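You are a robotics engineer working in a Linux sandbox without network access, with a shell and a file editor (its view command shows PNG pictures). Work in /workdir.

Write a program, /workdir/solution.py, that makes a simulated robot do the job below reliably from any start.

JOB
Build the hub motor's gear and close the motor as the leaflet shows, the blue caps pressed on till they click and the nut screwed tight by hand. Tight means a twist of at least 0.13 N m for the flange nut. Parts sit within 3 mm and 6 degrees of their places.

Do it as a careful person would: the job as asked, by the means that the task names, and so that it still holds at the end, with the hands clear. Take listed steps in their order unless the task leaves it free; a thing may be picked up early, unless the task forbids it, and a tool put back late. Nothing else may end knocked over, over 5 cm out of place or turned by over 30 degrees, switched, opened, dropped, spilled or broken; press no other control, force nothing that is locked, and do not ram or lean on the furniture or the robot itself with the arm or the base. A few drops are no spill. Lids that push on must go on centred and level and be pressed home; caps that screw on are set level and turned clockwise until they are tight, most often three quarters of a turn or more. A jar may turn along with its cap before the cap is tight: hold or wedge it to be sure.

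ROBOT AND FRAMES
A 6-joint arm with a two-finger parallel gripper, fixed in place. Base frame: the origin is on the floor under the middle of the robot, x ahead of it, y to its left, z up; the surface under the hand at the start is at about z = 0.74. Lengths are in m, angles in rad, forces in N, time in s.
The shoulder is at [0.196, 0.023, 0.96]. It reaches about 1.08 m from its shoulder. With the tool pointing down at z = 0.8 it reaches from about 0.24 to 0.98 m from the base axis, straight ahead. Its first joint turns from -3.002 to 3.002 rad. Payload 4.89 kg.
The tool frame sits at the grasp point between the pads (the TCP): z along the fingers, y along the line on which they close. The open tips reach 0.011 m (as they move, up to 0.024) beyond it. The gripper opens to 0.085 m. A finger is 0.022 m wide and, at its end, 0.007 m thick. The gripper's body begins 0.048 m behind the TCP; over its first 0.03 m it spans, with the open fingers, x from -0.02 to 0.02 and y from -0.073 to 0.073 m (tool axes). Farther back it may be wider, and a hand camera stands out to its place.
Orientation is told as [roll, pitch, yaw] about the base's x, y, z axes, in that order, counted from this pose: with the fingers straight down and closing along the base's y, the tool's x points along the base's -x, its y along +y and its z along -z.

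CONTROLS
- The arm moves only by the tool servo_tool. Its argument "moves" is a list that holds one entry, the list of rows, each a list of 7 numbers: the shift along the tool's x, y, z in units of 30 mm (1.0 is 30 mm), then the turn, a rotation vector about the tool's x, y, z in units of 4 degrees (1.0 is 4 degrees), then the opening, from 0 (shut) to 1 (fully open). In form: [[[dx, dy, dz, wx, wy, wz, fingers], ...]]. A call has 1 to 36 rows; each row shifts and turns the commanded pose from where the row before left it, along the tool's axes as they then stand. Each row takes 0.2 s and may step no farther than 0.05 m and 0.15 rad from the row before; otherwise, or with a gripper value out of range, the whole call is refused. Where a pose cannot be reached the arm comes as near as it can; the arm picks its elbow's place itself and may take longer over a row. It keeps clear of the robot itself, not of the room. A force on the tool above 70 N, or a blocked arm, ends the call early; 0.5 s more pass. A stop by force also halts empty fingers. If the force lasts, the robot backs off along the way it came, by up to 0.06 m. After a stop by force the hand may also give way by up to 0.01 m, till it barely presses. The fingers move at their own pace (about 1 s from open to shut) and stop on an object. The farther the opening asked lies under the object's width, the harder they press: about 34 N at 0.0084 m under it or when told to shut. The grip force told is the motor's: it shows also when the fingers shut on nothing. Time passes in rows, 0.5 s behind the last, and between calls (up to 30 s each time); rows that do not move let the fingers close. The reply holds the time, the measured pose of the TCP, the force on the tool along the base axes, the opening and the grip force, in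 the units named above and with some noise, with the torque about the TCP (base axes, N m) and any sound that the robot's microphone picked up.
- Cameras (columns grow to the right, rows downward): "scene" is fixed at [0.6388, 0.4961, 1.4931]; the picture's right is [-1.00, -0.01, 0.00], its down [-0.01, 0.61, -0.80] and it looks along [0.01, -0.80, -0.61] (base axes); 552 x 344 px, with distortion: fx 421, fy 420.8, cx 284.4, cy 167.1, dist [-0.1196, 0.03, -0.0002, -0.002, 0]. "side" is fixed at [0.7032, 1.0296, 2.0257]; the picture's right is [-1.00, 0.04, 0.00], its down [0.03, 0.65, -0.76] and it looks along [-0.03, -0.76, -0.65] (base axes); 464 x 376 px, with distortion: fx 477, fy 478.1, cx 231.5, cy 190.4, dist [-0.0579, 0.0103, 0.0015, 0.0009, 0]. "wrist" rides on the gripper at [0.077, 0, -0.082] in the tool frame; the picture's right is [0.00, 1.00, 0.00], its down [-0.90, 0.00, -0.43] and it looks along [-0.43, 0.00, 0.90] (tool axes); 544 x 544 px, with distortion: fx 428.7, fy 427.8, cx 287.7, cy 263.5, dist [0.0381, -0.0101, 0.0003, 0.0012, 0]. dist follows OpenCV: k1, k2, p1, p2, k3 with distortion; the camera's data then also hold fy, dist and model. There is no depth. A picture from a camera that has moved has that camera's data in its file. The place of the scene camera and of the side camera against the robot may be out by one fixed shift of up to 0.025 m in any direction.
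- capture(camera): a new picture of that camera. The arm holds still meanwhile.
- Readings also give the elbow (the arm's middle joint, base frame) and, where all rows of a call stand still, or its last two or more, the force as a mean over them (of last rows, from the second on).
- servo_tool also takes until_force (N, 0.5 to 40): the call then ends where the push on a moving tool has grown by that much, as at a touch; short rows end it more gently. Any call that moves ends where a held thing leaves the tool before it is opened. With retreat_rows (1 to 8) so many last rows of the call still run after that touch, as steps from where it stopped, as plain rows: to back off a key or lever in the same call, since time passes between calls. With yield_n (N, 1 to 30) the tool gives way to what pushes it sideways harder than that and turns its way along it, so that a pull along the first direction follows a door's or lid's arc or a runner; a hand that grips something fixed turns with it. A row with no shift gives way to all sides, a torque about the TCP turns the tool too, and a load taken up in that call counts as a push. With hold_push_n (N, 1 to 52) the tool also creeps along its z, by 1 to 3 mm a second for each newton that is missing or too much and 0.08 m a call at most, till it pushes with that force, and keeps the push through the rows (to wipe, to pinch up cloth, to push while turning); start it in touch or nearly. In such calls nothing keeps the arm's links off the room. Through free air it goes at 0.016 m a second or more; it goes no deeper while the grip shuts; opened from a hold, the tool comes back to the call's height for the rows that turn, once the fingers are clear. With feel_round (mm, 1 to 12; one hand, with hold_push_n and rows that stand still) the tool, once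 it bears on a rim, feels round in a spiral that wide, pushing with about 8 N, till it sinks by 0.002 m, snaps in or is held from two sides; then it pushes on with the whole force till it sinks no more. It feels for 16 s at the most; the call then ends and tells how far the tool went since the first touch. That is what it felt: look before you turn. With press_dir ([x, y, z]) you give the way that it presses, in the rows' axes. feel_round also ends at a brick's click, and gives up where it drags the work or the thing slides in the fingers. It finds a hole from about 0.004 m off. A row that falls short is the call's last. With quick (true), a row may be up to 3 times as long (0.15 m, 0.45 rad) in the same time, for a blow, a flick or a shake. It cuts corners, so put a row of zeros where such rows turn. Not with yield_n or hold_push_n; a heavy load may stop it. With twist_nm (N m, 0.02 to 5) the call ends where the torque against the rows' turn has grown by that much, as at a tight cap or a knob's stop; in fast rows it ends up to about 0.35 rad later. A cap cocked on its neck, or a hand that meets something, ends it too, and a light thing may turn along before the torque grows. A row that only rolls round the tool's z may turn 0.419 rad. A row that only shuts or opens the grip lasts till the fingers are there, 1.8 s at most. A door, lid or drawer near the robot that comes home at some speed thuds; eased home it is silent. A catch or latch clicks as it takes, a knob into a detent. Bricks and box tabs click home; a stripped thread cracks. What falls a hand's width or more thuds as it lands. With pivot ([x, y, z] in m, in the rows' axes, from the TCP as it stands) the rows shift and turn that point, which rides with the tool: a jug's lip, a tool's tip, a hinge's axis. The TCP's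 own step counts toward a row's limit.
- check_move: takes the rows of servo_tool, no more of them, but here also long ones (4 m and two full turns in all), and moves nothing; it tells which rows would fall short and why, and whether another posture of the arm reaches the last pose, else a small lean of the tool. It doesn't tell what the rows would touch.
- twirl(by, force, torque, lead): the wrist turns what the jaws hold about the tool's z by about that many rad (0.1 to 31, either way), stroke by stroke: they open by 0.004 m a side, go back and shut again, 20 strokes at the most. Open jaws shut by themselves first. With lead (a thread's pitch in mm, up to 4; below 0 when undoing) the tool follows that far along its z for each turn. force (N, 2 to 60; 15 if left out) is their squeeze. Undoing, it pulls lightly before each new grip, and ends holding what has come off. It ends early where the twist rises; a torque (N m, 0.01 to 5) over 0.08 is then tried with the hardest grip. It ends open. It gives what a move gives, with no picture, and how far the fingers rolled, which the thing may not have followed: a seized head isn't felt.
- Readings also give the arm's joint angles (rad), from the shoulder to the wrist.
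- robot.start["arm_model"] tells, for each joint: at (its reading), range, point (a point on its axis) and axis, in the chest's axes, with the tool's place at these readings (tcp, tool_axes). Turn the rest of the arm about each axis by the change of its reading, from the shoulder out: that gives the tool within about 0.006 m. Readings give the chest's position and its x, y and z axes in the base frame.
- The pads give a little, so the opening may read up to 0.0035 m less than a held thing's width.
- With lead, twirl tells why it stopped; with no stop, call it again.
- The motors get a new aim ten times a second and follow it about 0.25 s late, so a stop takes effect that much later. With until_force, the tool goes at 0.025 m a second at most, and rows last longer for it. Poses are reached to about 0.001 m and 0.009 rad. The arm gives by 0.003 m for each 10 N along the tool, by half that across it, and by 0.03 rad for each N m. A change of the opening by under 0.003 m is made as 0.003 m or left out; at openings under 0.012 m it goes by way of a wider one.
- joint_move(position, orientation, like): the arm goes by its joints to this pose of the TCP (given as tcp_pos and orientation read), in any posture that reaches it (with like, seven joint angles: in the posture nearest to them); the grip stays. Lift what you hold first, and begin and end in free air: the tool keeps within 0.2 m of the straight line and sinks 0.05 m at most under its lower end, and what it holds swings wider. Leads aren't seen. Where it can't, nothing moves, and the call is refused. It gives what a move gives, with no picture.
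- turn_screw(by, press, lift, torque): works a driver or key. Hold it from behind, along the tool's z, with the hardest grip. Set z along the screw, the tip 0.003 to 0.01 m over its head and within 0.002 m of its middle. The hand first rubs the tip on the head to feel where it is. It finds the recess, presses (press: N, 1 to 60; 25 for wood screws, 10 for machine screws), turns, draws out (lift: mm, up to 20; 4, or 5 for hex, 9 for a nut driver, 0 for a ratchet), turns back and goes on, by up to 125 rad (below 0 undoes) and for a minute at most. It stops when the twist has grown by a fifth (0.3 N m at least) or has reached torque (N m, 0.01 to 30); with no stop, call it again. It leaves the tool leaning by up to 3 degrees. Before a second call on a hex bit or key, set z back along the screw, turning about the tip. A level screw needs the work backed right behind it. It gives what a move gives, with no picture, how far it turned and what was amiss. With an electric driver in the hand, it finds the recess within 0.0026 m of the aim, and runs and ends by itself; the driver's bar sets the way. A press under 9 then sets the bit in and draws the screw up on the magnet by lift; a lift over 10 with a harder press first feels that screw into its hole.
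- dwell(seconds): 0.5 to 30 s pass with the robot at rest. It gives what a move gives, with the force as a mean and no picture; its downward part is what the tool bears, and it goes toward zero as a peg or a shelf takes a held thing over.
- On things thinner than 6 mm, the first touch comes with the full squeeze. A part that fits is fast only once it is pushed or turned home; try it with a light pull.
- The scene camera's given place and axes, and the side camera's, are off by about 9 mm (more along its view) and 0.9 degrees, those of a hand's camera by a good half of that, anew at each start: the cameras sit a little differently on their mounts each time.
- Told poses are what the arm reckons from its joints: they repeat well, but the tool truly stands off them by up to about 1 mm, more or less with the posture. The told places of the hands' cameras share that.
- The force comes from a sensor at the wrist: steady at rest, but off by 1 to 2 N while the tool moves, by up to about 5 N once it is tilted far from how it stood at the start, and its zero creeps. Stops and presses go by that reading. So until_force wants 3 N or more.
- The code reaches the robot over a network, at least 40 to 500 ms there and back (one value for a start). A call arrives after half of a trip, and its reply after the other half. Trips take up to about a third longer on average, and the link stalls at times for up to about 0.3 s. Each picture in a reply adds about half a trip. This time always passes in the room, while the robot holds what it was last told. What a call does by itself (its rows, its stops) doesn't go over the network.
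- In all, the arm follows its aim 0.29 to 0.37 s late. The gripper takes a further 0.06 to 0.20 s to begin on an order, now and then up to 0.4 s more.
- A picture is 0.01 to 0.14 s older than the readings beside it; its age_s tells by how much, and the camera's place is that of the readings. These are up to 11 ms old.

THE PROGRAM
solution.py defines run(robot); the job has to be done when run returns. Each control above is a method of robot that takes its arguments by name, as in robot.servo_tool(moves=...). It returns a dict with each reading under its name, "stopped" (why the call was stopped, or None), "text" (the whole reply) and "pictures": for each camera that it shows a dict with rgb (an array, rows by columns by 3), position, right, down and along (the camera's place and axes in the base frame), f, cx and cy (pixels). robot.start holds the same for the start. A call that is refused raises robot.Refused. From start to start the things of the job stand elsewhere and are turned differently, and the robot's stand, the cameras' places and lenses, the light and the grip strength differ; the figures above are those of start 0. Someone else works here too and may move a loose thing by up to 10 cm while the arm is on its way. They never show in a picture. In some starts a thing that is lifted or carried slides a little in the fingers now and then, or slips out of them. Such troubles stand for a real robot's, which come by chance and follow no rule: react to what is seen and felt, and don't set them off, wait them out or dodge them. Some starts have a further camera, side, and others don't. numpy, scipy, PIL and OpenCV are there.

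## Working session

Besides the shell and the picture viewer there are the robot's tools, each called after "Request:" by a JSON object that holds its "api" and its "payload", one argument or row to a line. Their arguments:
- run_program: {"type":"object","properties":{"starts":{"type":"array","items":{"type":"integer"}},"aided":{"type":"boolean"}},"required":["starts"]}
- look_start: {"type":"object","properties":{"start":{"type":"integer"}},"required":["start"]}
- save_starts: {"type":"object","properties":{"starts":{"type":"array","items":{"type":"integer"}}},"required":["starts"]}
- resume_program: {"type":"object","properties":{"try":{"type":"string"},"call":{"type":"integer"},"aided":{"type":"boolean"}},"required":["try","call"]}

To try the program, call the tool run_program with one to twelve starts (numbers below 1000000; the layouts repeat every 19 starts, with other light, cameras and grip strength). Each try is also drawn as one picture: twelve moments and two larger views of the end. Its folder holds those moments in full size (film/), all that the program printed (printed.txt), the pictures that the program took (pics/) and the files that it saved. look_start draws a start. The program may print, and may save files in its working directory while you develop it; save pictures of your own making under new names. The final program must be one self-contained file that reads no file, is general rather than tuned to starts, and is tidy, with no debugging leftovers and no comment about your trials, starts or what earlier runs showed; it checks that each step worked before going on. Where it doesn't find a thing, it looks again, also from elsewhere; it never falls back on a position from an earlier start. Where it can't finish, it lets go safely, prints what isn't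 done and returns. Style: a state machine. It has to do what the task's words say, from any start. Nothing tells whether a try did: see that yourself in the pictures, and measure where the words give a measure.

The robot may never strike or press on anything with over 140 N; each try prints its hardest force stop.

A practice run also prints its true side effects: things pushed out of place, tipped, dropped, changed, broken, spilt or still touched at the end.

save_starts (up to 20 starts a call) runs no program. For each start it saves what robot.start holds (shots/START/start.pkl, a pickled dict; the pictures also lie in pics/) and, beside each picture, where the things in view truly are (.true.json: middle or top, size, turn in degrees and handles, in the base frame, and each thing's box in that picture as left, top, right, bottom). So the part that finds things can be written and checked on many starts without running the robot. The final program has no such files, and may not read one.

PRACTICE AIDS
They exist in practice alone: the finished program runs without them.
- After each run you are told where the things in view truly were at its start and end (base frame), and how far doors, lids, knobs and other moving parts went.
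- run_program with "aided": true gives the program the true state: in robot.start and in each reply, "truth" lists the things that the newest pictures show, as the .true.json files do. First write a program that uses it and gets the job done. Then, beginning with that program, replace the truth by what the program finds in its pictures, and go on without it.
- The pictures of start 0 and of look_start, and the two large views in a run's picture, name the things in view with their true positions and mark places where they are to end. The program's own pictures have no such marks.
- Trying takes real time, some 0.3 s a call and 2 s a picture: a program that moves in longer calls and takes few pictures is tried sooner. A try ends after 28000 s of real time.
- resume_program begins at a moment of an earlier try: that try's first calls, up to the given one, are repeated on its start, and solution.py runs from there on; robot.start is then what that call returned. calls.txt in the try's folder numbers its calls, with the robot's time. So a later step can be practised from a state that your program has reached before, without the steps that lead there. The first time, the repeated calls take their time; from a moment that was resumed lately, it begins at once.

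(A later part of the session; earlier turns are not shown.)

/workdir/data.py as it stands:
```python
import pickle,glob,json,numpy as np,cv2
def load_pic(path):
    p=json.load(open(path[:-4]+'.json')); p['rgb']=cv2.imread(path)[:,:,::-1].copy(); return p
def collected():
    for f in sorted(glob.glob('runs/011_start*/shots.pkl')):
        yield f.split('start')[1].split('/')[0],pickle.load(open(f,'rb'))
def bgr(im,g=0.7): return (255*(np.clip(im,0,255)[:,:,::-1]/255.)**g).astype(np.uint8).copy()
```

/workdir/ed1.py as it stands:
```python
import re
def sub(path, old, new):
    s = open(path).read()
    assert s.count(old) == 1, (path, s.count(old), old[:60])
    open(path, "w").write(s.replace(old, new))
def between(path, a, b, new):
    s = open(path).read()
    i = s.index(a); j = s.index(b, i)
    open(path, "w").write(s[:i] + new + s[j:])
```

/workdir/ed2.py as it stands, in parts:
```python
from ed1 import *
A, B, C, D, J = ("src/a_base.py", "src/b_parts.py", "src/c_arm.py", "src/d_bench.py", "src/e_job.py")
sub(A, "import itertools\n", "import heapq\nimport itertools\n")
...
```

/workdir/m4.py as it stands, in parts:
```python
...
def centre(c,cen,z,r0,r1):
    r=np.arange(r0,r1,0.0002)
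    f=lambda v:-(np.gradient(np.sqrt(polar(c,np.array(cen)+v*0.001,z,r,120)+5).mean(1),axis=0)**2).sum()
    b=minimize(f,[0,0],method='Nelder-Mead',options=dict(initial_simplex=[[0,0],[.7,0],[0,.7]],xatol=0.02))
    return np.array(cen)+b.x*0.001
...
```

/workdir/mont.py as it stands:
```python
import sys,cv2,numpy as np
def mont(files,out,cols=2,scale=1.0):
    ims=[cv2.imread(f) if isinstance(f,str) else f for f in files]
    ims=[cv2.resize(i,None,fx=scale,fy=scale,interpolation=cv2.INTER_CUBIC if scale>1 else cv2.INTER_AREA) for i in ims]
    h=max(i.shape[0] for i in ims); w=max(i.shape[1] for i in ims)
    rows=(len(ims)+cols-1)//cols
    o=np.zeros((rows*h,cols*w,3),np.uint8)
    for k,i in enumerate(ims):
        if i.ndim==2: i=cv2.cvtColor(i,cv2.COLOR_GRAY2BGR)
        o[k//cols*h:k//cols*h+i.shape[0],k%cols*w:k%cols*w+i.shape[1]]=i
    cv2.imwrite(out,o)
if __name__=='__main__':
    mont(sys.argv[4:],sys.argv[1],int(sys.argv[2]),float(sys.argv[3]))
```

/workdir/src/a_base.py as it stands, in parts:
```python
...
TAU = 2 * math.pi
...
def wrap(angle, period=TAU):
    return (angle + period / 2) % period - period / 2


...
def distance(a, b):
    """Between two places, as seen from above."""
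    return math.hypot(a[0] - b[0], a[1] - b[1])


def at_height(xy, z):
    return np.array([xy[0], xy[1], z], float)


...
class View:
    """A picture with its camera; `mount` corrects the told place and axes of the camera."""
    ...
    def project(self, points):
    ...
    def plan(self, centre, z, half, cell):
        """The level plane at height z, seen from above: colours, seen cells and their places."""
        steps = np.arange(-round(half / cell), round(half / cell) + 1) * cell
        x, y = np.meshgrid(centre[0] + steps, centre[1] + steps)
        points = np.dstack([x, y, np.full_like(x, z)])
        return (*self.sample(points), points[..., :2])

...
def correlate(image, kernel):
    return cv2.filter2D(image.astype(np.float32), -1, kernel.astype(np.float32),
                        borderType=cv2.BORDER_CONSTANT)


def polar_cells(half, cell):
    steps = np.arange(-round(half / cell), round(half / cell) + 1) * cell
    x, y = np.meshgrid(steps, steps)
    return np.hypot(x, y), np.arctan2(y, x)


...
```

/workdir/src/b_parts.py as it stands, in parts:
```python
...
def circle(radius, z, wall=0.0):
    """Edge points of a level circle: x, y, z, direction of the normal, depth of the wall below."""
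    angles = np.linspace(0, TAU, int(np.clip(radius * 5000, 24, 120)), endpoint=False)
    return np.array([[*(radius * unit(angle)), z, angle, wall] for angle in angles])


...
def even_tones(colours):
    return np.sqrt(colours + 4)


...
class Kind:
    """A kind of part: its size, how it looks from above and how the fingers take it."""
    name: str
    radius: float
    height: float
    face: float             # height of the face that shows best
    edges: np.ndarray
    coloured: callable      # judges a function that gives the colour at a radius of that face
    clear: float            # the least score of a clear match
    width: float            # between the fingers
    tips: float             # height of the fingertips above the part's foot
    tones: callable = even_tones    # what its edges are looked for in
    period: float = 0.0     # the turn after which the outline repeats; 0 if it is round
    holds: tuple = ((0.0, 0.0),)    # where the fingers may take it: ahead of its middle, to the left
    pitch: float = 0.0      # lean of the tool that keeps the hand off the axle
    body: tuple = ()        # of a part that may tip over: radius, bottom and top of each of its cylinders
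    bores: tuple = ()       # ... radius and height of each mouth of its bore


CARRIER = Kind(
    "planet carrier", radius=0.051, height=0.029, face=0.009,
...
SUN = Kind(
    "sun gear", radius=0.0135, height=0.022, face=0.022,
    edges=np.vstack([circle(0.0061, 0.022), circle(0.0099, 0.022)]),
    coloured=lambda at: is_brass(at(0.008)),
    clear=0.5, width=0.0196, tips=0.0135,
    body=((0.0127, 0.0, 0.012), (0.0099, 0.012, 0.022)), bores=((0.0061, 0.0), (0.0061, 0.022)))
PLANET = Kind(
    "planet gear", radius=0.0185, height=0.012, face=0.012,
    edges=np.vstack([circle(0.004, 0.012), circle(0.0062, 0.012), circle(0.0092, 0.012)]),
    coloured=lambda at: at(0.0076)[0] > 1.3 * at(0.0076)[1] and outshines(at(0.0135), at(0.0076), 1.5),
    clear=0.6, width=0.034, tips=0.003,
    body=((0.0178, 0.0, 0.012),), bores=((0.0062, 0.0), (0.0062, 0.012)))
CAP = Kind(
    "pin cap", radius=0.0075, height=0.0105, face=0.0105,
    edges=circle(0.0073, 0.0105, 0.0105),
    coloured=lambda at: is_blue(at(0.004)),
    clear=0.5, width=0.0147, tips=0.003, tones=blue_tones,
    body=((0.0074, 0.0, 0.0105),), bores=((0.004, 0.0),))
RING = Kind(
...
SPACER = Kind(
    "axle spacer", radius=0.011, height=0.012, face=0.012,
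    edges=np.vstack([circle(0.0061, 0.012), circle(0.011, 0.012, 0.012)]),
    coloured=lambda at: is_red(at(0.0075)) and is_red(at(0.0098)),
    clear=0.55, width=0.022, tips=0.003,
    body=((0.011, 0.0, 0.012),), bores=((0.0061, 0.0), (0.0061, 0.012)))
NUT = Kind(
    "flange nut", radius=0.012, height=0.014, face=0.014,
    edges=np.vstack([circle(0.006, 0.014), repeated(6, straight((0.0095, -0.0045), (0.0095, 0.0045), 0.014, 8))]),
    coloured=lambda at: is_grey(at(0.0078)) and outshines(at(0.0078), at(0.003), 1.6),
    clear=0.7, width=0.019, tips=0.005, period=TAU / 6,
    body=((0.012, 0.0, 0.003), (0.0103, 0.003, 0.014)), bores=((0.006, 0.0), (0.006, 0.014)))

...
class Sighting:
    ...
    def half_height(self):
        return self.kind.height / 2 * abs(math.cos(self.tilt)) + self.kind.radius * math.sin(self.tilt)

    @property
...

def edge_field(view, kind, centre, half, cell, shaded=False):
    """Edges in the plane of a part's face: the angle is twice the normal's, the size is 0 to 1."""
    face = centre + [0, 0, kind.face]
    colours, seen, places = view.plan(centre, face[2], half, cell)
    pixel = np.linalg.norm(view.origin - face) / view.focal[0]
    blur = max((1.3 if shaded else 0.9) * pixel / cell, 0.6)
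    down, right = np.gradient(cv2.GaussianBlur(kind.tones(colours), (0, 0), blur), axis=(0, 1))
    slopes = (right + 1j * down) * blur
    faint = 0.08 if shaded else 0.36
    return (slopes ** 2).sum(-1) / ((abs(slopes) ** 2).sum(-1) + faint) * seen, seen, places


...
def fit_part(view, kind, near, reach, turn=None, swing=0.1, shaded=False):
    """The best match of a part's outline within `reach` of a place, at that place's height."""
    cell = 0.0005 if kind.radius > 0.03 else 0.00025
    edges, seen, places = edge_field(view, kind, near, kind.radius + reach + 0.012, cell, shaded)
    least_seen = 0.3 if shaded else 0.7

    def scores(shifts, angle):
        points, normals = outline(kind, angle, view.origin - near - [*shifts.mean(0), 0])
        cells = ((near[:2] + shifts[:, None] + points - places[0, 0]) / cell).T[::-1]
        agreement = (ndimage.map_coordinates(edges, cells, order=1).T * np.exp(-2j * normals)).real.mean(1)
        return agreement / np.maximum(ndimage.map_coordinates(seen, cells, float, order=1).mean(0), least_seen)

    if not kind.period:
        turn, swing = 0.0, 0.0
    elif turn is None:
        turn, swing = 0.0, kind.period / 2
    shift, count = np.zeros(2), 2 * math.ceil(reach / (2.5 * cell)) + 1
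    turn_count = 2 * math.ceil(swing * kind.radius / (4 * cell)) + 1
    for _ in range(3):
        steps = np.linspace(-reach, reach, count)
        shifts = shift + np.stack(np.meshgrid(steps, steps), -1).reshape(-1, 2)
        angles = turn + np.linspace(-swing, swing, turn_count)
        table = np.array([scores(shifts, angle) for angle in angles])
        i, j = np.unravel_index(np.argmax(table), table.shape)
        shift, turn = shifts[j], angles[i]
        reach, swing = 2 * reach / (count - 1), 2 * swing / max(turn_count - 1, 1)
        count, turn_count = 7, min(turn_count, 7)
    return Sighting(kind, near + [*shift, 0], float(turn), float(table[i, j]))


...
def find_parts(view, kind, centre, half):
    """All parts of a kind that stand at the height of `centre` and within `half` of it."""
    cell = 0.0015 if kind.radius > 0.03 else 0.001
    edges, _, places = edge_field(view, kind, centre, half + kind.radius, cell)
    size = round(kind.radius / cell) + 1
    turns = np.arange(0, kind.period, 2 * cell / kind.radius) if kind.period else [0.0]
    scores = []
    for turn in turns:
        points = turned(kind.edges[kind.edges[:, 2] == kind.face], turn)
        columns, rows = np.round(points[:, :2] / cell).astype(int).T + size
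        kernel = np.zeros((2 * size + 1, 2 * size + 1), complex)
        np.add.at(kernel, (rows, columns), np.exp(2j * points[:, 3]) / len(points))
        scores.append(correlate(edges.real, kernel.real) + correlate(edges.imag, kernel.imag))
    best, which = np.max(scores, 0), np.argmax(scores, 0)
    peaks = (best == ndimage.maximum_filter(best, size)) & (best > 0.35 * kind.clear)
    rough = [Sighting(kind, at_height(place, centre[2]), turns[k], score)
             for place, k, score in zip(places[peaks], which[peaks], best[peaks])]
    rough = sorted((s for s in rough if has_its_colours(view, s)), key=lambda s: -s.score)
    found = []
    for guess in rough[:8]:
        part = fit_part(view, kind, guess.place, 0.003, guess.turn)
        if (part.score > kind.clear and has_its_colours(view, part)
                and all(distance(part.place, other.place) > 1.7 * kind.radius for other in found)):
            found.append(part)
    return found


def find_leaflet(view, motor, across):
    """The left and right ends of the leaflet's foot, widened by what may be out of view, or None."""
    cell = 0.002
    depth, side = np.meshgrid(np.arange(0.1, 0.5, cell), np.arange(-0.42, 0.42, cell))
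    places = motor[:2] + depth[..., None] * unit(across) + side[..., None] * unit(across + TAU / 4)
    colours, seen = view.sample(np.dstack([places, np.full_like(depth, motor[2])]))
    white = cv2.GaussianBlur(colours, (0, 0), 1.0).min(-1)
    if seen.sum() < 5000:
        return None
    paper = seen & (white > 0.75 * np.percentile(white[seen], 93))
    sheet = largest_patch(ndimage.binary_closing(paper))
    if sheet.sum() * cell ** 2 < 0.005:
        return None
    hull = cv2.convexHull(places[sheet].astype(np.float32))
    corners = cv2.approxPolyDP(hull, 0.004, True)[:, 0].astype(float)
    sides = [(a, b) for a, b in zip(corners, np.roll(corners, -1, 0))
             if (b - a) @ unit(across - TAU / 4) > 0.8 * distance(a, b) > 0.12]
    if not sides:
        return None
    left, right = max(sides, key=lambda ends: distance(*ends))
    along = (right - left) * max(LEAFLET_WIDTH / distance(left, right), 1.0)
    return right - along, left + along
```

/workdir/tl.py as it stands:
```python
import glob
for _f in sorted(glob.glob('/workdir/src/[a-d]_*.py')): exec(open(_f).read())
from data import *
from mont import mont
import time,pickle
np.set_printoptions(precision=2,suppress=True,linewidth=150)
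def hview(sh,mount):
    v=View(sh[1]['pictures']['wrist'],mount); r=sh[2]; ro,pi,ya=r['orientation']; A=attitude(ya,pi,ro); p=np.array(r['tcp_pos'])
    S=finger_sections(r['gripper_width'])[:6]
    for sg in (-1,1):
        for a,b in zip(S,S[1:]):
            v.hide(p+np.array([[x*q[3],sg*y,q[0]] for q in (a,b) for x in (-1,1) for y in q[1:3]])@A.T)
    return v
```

View /workdir/v/tip_5.png

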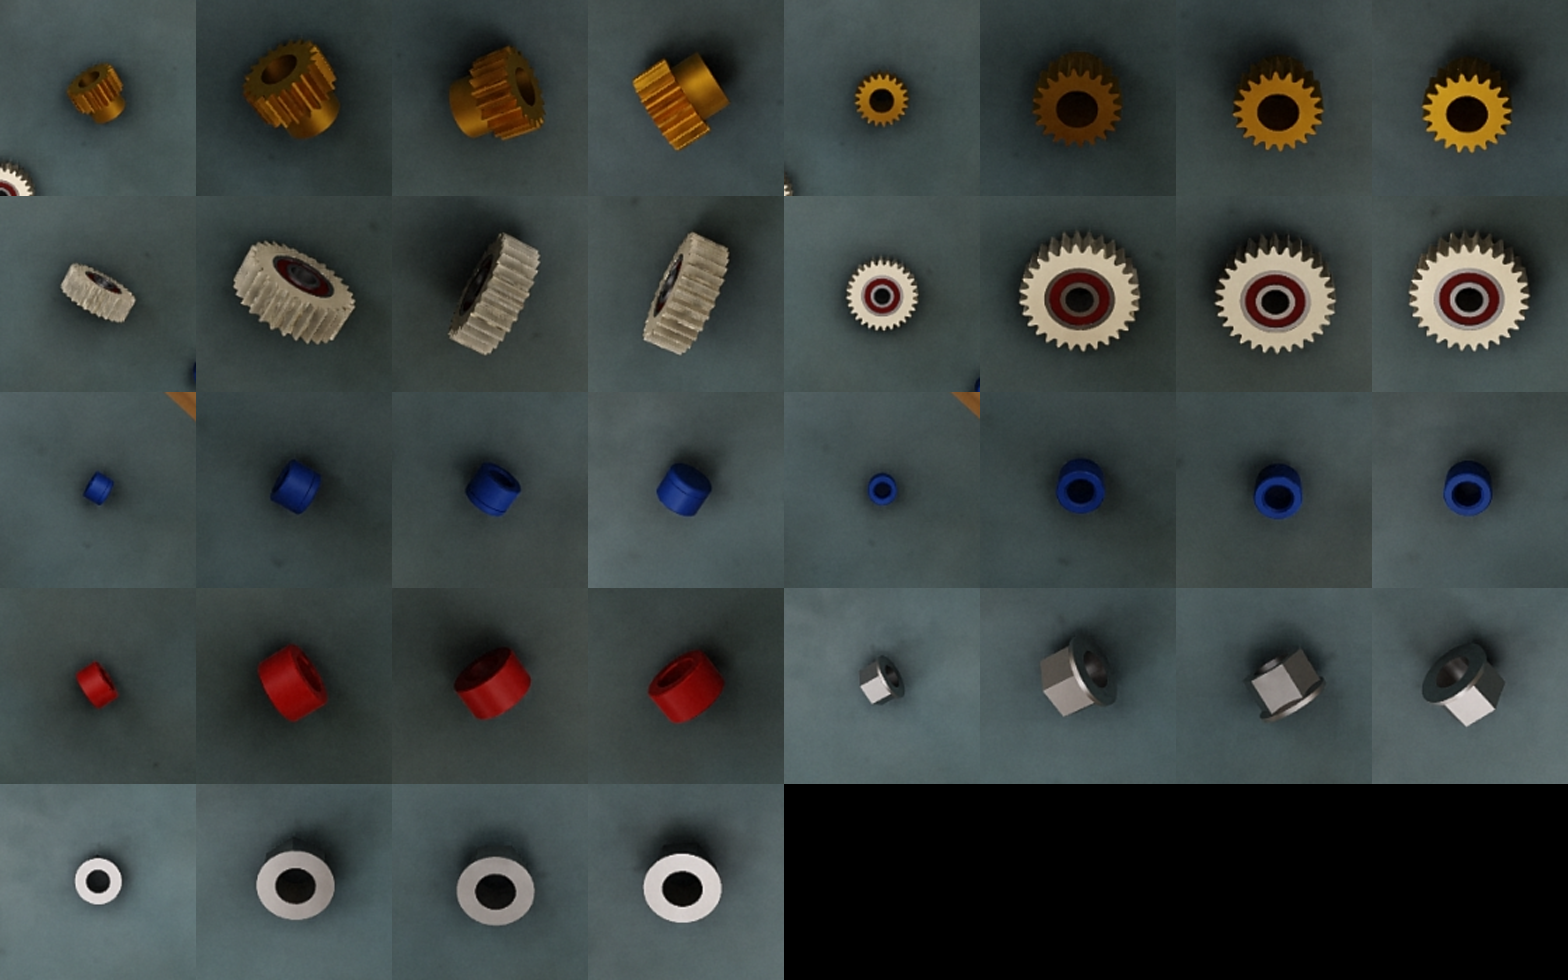

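View /workdir/v/tip_0.png

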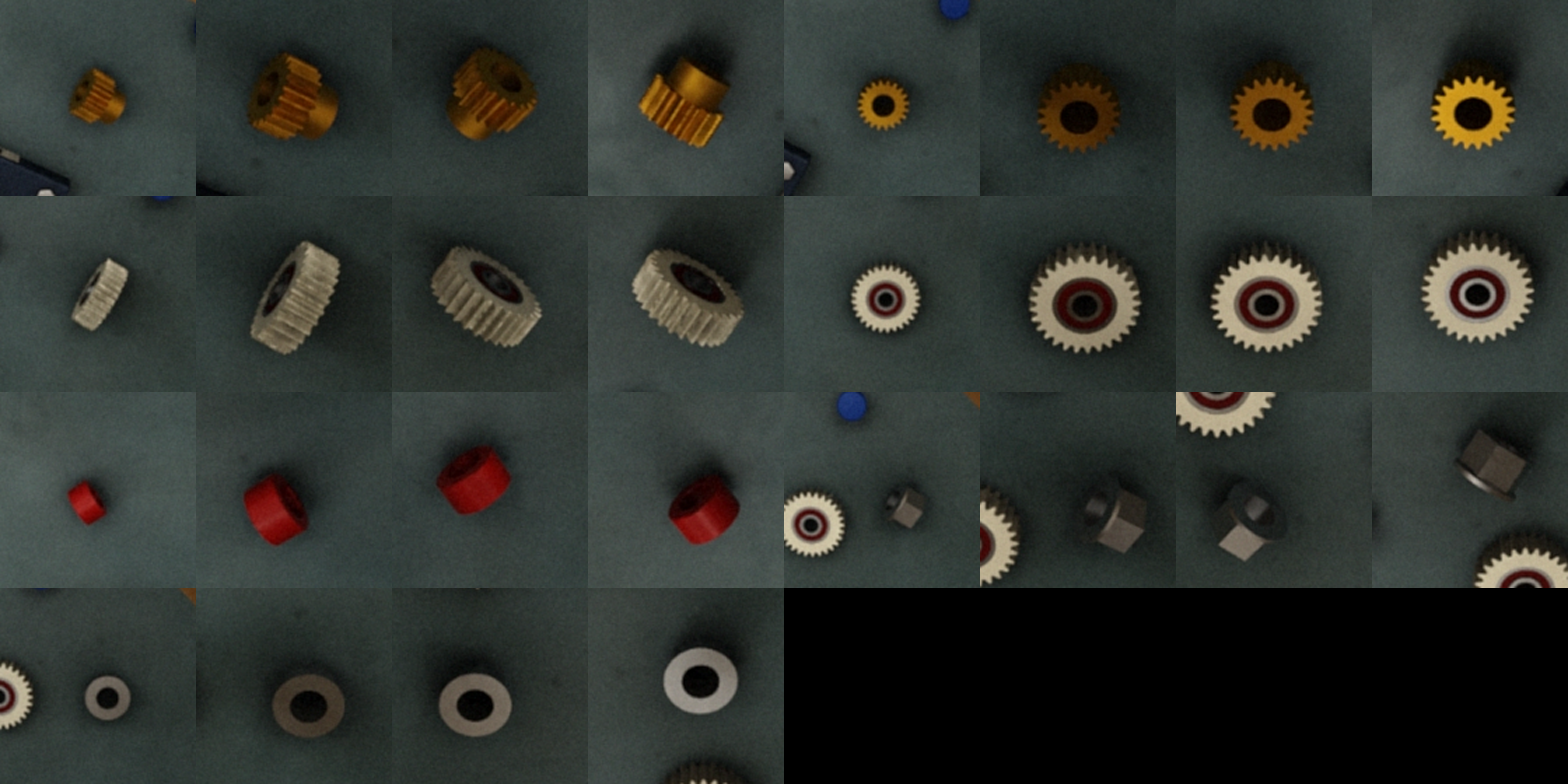

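```bash
cd /workdir && grep -H '!!' runs/018_*/log.txt | cut -c10-200; grep -H -i 'left the tool\|no longer\|slid' runs/01[67]_*/printed.txt | cut -c6-170
```

```text
start65/log.txt:!! sun gear: the fingers closed to 0.0000 m at 133.4 take (0.16, np.float64(0.038)) [ 0.717 -0.104  0.779]
start65/log.txt:!! planet gear 2: stopped on the way: stopped in row 7: the held thing left the tool; the commanded pose is now the measured one at 272.6 carry (0.305, np.float64(0.197)) [ 0.
start65/log.txt:!! planet gear 3: stopped on the way: stopped in row 4: the held thing left the tool; the commanded pose is now the measured one at 345.9 carry (0.36, np.float64(0.149)) [0.8 
start66/log.txt:!! planet carrier: the fingers closed to 0.0000 m at 89.3 take (0.231, np.float64(0.027)) [ 0.952 -0.138  0.767]
start67/log.txt:!! planet carrier: it isn't where it was seen at 77.6 approach (0.243, np.float64(0.098)) [ 0.894 -0.31   0.838]
start67/log.txt:!! ring gear: it slid in the fingers at 455.6 carry (0.053, np.float64(0.2)) [ 0.703 -0.29   0.94 ]
start67/log.txt:!! ring gear: it slid in the fingers at 488.5 carry (0.053, np.float64(0.2)) [ 0.703 -0.291  0.94 ]
start68/log.txt:!! planet gear 3: the fingers closed to 0.0000 m at 262.5 take (0.372, np.float64(0.028)) [ 0.985 -0.134  0.768]
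start71/log.txt:!! ring gear: it slid in the fingers at 510.9 carry (0.052, np.float64(0.199)) [ 0.573 -0.208  0.939]
start71/log.txt:!! flange nut: the fingers closed to 0.0000 m at 665.8 take (0.315, np.float64(0.048)) [ 0.264 -0.174  0.788]
start71/log.txt:!! flange nut: the fingers closed to 0.0000 m at 691.4 take (0.315, np.float64(0.045)) [ 0.265 -0.175  0.785]
start71/log.txt:!! flange nut: the fingers closed to 0.0000 m at 716.3 take (0.315, np.float64(0.046)) [ 0.265 -0.175  0.786]
start71/log.txt:!! flange nut: the fingers closed to 0.0000 m at 741.6 take (0.315, np.float64(0.046)) [ 0.264 -0.176  0.786]
start71/log.txt:!! flange nut: the fingers closed to 0.0000 m at 766.6 take (0.315, np.float64(0.044)) [ 0.264 -0.175  0.784]
start71/log.txt:!! flange nut: the fingers closed to 0.0000 m at 791.6 take (0.315, np.float64(0.048)) [ 0.265 -0.174  0.788]
start71/log.txt:!! flange nut: the fingers closed to 0.0000 m at 816.2 take (0.315, np.float64(0.046)) [ 0.264 -0.174  0.786]
start71/log.txt:!! flange nut: the fingers closed to 0.0000 m at 841.8 take (0.316, np.float64(0.048)) [ 0.264 -0.174  0.788]
start71/log.txt:!! flange nut: the fingers closed to 0.0000 m at 867.3 take (0.315, np.float64(0.047)) [ 0.264 -0.174  0.787]
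start71/log.txt:!! flange nut: the fingers closed to 0.0000 m at 892.5 take (0.316, np.float64(0.045)) [ 0.264 -0.174  0.785]
start72/log.txt:!! planet gear 2: it isn't where it was seen at 212.5 approach (0.272, np.float64(0.081)) [0.653 0.058 0.82 ]
start73/log.txt:!! planet carrier: stopped on the way: stopped in row 6: the held thing left the tool; the commanded pose is now the measured one at 85.9 carry (0.435, np.float64(0.19)) [0.86
start73/log.txt:!! planet gear 2: it slid in the fingers at 231.4 carry (0.03, np.float64(0.197)) [ 0.694 -0.304  0.937]
start73/log.txt:!! axle spacer: it slid in the fingers at 595.6 carry (0.001, np.float64(0.198)) [ 0.687 -0.333  0.937]
start74/log.txt:!! ring gear: it lies off centre at 622.1 inspect (0.052, np.float64(0.224)) [ 0.686 -0.243  0.964]
start74/log.txt:!! ring gear: it lies off centre at 666.0 inspect (0.052, np.float64(0.225)) [ 0.686 -0.244  0.965]
start74/log.txt:!! ring gear: it lies off centre at 710.3 inspect (0.053, np.float64(0.225)) [ 0.686 -0.244  0.965]
start75/log.txt:!! pin cap 3: the fingers closed to 0.0000 m at 465.1 take (0.309, np.float64(0.028)) [0.604 0.01  0.767]
start75/log.txt:!! ring gear: it slid in the fingers at 545.7 carry (0.052, np.float64(0.2)) [ 0.572 -0.349  0.939]
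start75/log.txt:!! ring gear: it slid in the fingers at 580.6 carry (0.052, np.float64(0.198)) [ 0.631 -0.292  0.938]
start75/log.txt:!! ring gear: it slid in the fingers at 616.7 carry (0.052, np.float64(0.2)) [ 0.631 -0.291  0.939]
start75/log.txt:!! ring gear: it slid in the fingers at 653.3 carry (0.053, np.float64(0.201)) [ 0.631 -0.291  0.94 ]
start75/log.txt:!! ring gear: it slid in the fingers at 690.0 carry (0.052, np.float64(0.201)) [ 0.631 -0.292  0.94 ]
start75/log.txt:!! ring gear: it slid in the fingers at 726.7 carry (0.052, np.float64(0.2)) [ 0.631 -0.291  0.939]
start75/log.txt:!! ring gear: it slid in the fingers at 763.1 carry (0.052, np.float64(0.199)) [ 0.63  -0.291  0.938]
start76/log.txt:!! sun gear: stopped on the way: stopped in row 4: the held thing left the tool; the commanded pose is now the measured one at 144.6 carry (0.072, np.float64(0.21)) [ 0.725 -0
016_start38/printed.txt:pin cap 2: it slid in the fingers
016_start38/printed.txt:motor cover: it slid in the fingers
017_start57/printed.txt:flange nut: stopped on the way: stopped in row 4: the held thing left the tool; the commanded pose is now the measured one
017_start58/printed.txt:  entry [-0.42 -1.06] sun gear: it is no longer in the fingers as it was taken
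017_start59/printed.txt:sun gear: stopped on the way: stopped in row 8: the held thing left the tool; the commanded pose is now the measured one
017_start62/printed.txt:pin cap 3: it slid in the fingers
017_start62/printed.txt:ring gear: stopped on the way: stopped in row 5: the held thing left the tool; the commanded pose is now the measured one
017_start62/printed.txt:axle spacer: stopped on the way: stopped in row 6: the held thing left the tool; the commanded pose is now the measured one
017_start64/printed.txt:ring gear: it slid in the fingers
017_start64/printed.txt:flange nut: stopped on the way: stopped in row 6: the held thing left the tool; the commanded pose is now the measured one
```

```bash
cd /workdir && python3 - <<'E'
from ed1 import *
p='src/b_parts.py'
sub(p,'''    bores: tuple = ()       # ... radius and height of each mouth of its bore
''','''    bores: tuple = ()       # ... radius and height of each mouth of its bore
    paint: callable = is_grey   # ... judges its colour
    lying: float = TAU / 4  # ... its tilt when it lies on its side
''')
sub(p,'''bores=((0.0061, 0.0), (0.0061, 0.022)))''','''bores=((0.0061, 0.0), (0.0061, 0.022)),
    paint=is_brass, lying=1.78)''')
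sub(p,'''bores=((0.004, 0.0),))''','''bores=((0.004, 0.0),), paint=is_blue)''')
sub(p,'''bores=((0.0061, 0.0), (0.0061, 0.012)))
NUT''','''bores=((0.0061, 0.0), (0.0061, 0.012)), paint=is_red)
NUT''')
sub(p,'''bores=((0.006, 0.0), (0.006, 0.014)))''','''bores=((0.006, 0.0), (0.006, 0.014)), lying=1.78)''')
sub(p,'''        return self.kind.height / 2 * abs(math.cos(self.tilt)) + self.kind.radius * math.sin(self.tilt)
''','''        body = self.kind.body or ((0.0, 0.0, self.kind.height),)
        return max(radius * math.sin(self.tilt) + (self.kind.height / 2 - z) * math.cos(self.tilt)
                   for radius, *ends in body for z in ends)
''')
sub(p,'''def edge_field(view, kind, centre, half, cell, shaded=False):
    """Edges in the plane of a part's face: the angle is twice the normal's, the size is 0 to 1."""
    face = centre + [0, 0, kind.face]
    colours, seen, places = view.plan(centre, face[2], half, cell)
    pixel = np.linalg.norm(view.origin - face) / view.focal[0]
    blur = max((1.3 if shaded else 0.9) * pixel / cell, 0.6)
    down, right = np.gradient(cv2.GaussianBlur(kind.tones(colours), (0, 0), blur), axis=(0, 1))
''','''def edge_field(view, tones, centre, half, cell, shaded=False):
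    """Edges in the level plane round a point: the angle is twice the normal's, the size is 0 to 1."""
    colours, seen, places = view.plan(centre, centre[2], half, cell)
    pixel = np.linalg.norm(view.origin - centre) / view.focal[0]
    blur = max((1.3 if shaded else 0.9) * pixel / cell, 0.6)
    down, right = np.gradient(cv2.GaussianBlur(tones(colours), (0, 0), blur), axis=(0, 1))
''')
sub(p,'''edge_field(view, kind, near, kind.radius + reach + 0.012, cell, shaded)''','''edge_field(view, kind.tones, near + [0, 0, kind.face], kind.radius + reach + 0.012,
                                     cell, shaded)''')
sub(p,'''edge_field(view, kind, centre, half + kind.radius, cell)''','''edge_field(view, kind.tones, centre + [0, 0, kind.face], half + kind.radius, cell)''')
sub(p,'''def find_leaflet(''','''def find_strays(view, kind, centre, half):
    """Places of patches of a part's size and colour that stand out from the bench, the clearest first."""
    cell = 0.001
    colours, seen, places = view.plan(centre, centre[2] + kind.radius, half, cell)
    radius, _ = polar_cells(2.2 * kind.radius, cell)
    core, ring = radius < 0.6 * kind.radius, abs(radius - 1.8 * kind.radius) < 0.4 * kind.radius
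    tones = even_tones(colours).astype(np.float32)
    ground = cv2.medianBlur((15 * tones).astype(np.uint8), 2 * len(radius) + 1) / 15
    odd = np.tanh(np.linalg.norm(tones - ground, axis=-1) / 3)
    score = correlate(odd, core / core.sum() - ring / ring.sum()) * (correlate(seen, core / core.sum()) > 0.9)
    peaks = (score == ndimage.maximum_filter(score, len(radius) // 2)) & (score > 0.2)
    paints = correlate(colours, core / core.sum())[peaks] + 1
    return [(at_height(places[peaks][k], centre[2]), score[peaks][k]) for k in np.argsort(-score[peaks]) if kind.paint(paints[k])]


def solid_outline(part, camera):
    """The edges of a part's cylinders that a camera sees, as short strokes in the level plane of its middle."""
    axis, eye = part.axis, (camera - part.middle) / np.linalg.norm(camera - part.middle)
    side = np.cross(axis, eye) / np.linalg.norm(np.cross(axis, eye))
    angles = np.linspace(0, TAU, 41)
    spokes = np.outer(np.cos(angles), side) + np.outer(np.sin(angles), np.cross(axis, side))
    rims = [(radius, z) for radius, *ends in part.kind.body for z in ends] + list(part.kind.bores)
    lines = [radius * spokes + z * axis for radius, z in rims]
    lines += [way * radius * side + np.outer(np.linspace(*ends, 7), axis)
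              for radius, *ends in part.kind.body for way in (-1, 1)]
    strokes = np.concatenate([np.stack([line[:-1], line[1:]], 1) for line in lines])
    sight = strokes.mean(1)[:, None] + np.outer(np.arange(0.001, 0.03, 0.001), eye)
    height, out = sight @ axis, np.linalg.norm(np.cross(sight, axis), axis=-1)
    hidden = [(out < radius - 0.0002) & (bottom < height) & (height < top) for radius, bottom, top in part.kind.body]
    strokes = part.place + strokes[~np.any(hidden, (0, 2))]
    z = strokes[..., 2:]
    return (strokes + (part.middle[2] - z) / (camera[2] - z) * (camera - strokes))[..., :2]


def fit_lying_part(views, kind, near, reach):
    """The likeliest way that a part lies within `reach` of a place: upright, on its side or upside down."""
    cell = 0.0005
    ways = [(0.0, [0.0]), (kind.lying, np.arange(36) * TAU / 36)]
    if len(kind.bores) < len(kind.body) + 1:
        ways.append((math.pi, [0.0]))
    best, most = None, -np.inf
    for tilt, turns in ways:
        middle = near + [0, 0, Sighting(kind, near, 0.0, 0.0, tilt).half_height]
        fields = [edge_field(view, even_tones, middle, reach + 2 * kind.radius, cell, True) for view in views]
        steps = np.arange(-reach, reach + cell, cell)
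        shifts = np.stack(np.meshgrid(steps, steps), -1).reshape(-1, 1, 2)
        for turn in turns:
            part = Sighting(kind, middle, turn, 0.0, tilt)
            part.place = middle - part.axis * kind.height / 2
            matched, whole = 0.0, 0.0
            for view, (edges, _, places) in zip(views, fields):
                strokes = solid_outline(part, view.origin)
                runs = (strokes[:, 1] - strokes[:, 0]) @ [1, 1j]
                columns, rows = np.round((strokes.mean(1) + shifts - places[0, 0]) / cell).astype(int).T
                matched += (-runs.conj() ** 2 / abs(runs) @ edges[rows, columns]).real
                whole += abs(runs).sum()
            gain = matched.max() - 0.2 * whole
            log2(tilt, turn, gain, matched.max() / whole)  # DEV
            if gain > most:
                part.place, part.score = part.place + [*shifts[np.argmax(matched), 0], 0], matched.max() / whole
                best, most = part, gain
    return best


def find_leaflet(''')
E
cat > t23.py <<'E'
exec(open('tl.py').read())
import sys
L=[]
def log2(*a): L.append(a)
K={k.name:k for k in (SUN,PLANET,CAP,SPACER,NUT)}
ims=[]
for d in sys.argv[1:]:
    motor,across,mount,leaf,parts,shots=pickle.load(open(d+'/tipped.pkl','rb'))
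    for name,label,m,t,views in shots:
        vs=[]
        for pic,clear in views:
            v=View(pic,mount); v.clear=clear; vs.append(v)
        kind=K[name]
        st=find_strays(vs[0],kind,at_height(m,motor[2]),0.2)
        mine=[(i,round(distance(p,m)*1000,1),round(s,2)) for i,(p,s) in enumerate(st) if distance(p,m)<0.02]
        near=next((p for p,s in st if distance(p,m)<0.02),at_height(m,motor[2]))
        L.clear(); t0=time.time()
        r=fit_lying_part(vs[1:],kind,near,0.008)
        A=np.array(L)
        alt={round(ti,1):(round(A[A[:,0]==ti,2].max()*1000),round(A[A[:,0]==ti,3].max(),2)) for ti in set(A[:,0])}
        S=A[A[:,0]==kind.lying]; k=np.argmax(S[:,2])
        print(name[:6],label[0],mine,len(st),'|',((r.middle-m)*1000).round(1),'tilt',round(r.tilt,2),'dturn',round(math.degrees(wrap(r.turn-label[1]))),round(r.score,2),alt,'flip',round(S[(k+18)%36,2]*1000),round(time.time()-t0,1))
        row=[]
        for v in vs[1:]:
            px=v.project(r.middle).round().astype(int); im=cv2.resize(v.rgb[:,:,::-1],None,fx=2,fy=2)
            for a in solid_outline(r,v.origin):
                q=v.project(at_height(a.mean(0),r.middle[2]))*2+0.5
                cv2.circle(im,tuple(int(round(x)) for x in q),1,(0,255,0),-1)
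            row.append(im[2*px[1]-85:2*px[1]+85,2*px[0]-85:2*px[0]+85])
        ims.append(np.hstack(row))
while len(ims)%3: ims.append(ims[0]*0)
cv2.imwrite('v/a.png',np.vstack([np.hstack(ims[i:i+3]) for i in range(0,len(ims),3)]))
E
python3 t23.py runs/021_start0 runs/021_start5 2>&1 | sed 's/np.float64//g; s/np.float32//g'
```

```text
sun ge side [(0, 2.2, (0.78))] 4 | [ 1.  -0.5  0.7] tilt 1.78 dturn 1 0.52 {(0.0): (53, (0.27)), (1.8): (190, (0.52)), (3.1): (67, (0.31))} flip 26 0.5
sun ge down [(0, 2.2, (0.75))] 4 | [ 1.  -0.5  0.1] tilt 3.14 dturn 0 0.5 {(0.0): (161, (0.4)), (1.8): (48, (0.28)), (3.1): (185, (0.5))} flip 30 0.5
planet side [(2, 6.0, (0.74))] 9 | [ 0.5 -0.5  0.9] tilt 1.57 dturn 0 0.5 {(0.0): (32, (0.25)), (1.6): (169, (0.5))} flip 169 0.4
planet down [(2, 8.1, (0.75))] 10 | [ 1.  0. -2.] tilt 0.0 dturn 0 0.44 {(0.0): (167, (0.44)), (1.6): (19, (0.23))} flip 19 0.4
axle s side [(0, 5.1, (0.83))] 1 | [-2.5 -8.   3. ] tilt 1.57 dturn -4 0.71 {(0.0): (122, (0.45)), (1.6): (205, (0.71))} flip 205 0.3
flange side [(5, 12.0, (0.45))] 8 | [ 7.  12.   3.5] tilt 1.78 dturn 6 0.29 {(0.0): (-3, (0.2)), (1.8): (48, (0.29)), (3.1): (11, (0.22))} flip 13 0.5
flange down [(1, 5.0, (0.63))] 8 | [ 5.   4.5 -1. ] tilt 3.14 dturn 0 0.83 {(0.0): (182, (0.45)), (1.8): (48, (0.29)), (3.1): (371, (0.83))} flip 27 0.5
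sun ge side [(1, 2.2, (0.67))] 7 | [-1.   1.   0.1] tilt 1.78 dturn 0 0.52 {(0.0): (36, (0.24)), (1.8): (188, (0.52)), (3.1): (49, (0.28))} flip -18 0.5
sun ge down [(1, 1.0, (0.71))] 6 | [-1.   0.  -0.6] tilt 0.0 dturn 0 0.39 {(0.0): (154, (0.39)), (1.8): (39, (0.27)), (3.1): (150, (0.44))} flip 18 0.5
planet side [(2, 4.1, (0.71))] 6 | [-1.  -0.5  0.2] tilt 1.57 dturn -4 0.47 {(0.0): (33, (0.25)), (1.6): (147, (0.47))} flip 147 0.4
planet down [(1, 5.0, (0.75))] 7 | [ 1.5 -1.  -0.6] tilt 0.0 dturn 0 0.38 {(0.0): (120, (0.38)), (1.6): (19, (0.23))} flip 19 0.4
pin ca side [(1, 3.6, (0.54))] 2 | [-1.   0.  -0.2] tilt 1.57 dturn -2 0.74 {(0.0): (97, (0.59)), (1.6): (141, (0.74)), (3.1): (108, (0.53))} flip 126 0.3
pin ca down [(0, 1.0, (0.62))] 2 | [-1.5  0.5 -0.3] tilt 3.14 dturn 0 0.84 {(0.0): (160, (0.84)), (1.6): (59, (0.43)), (3.1): (211, (0.84))} flip 50 0.3
axle s side [(0, 1.4, (0.65))] 1 | [-0.5 -0.5 -0.6] tilt 1.57 dturn 5 0.7 {(0.0): (113, (0.43)), (1.6): (201, (0.7))} flip 201 0.3
flange side [(0, 6.3, (0.78))] 17 | [-1.  2. -0.] tilt 1.78 dturn 1 0.42 {(0.0): (86, (0.32)), (1.8): (116, (0.42)), (3.1): (50, (0.29))} flip 41 0.5
flange down [(0, 4.1, (0.81))] 16 | [ 0.   1.5 -1. ] tilt 3.14 dturn 0 0.88 {(0.0): (227, (0.51)), (1.8): (44, (0.28)), (3.1): (395, (0.88))} flip 34 0.5
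```

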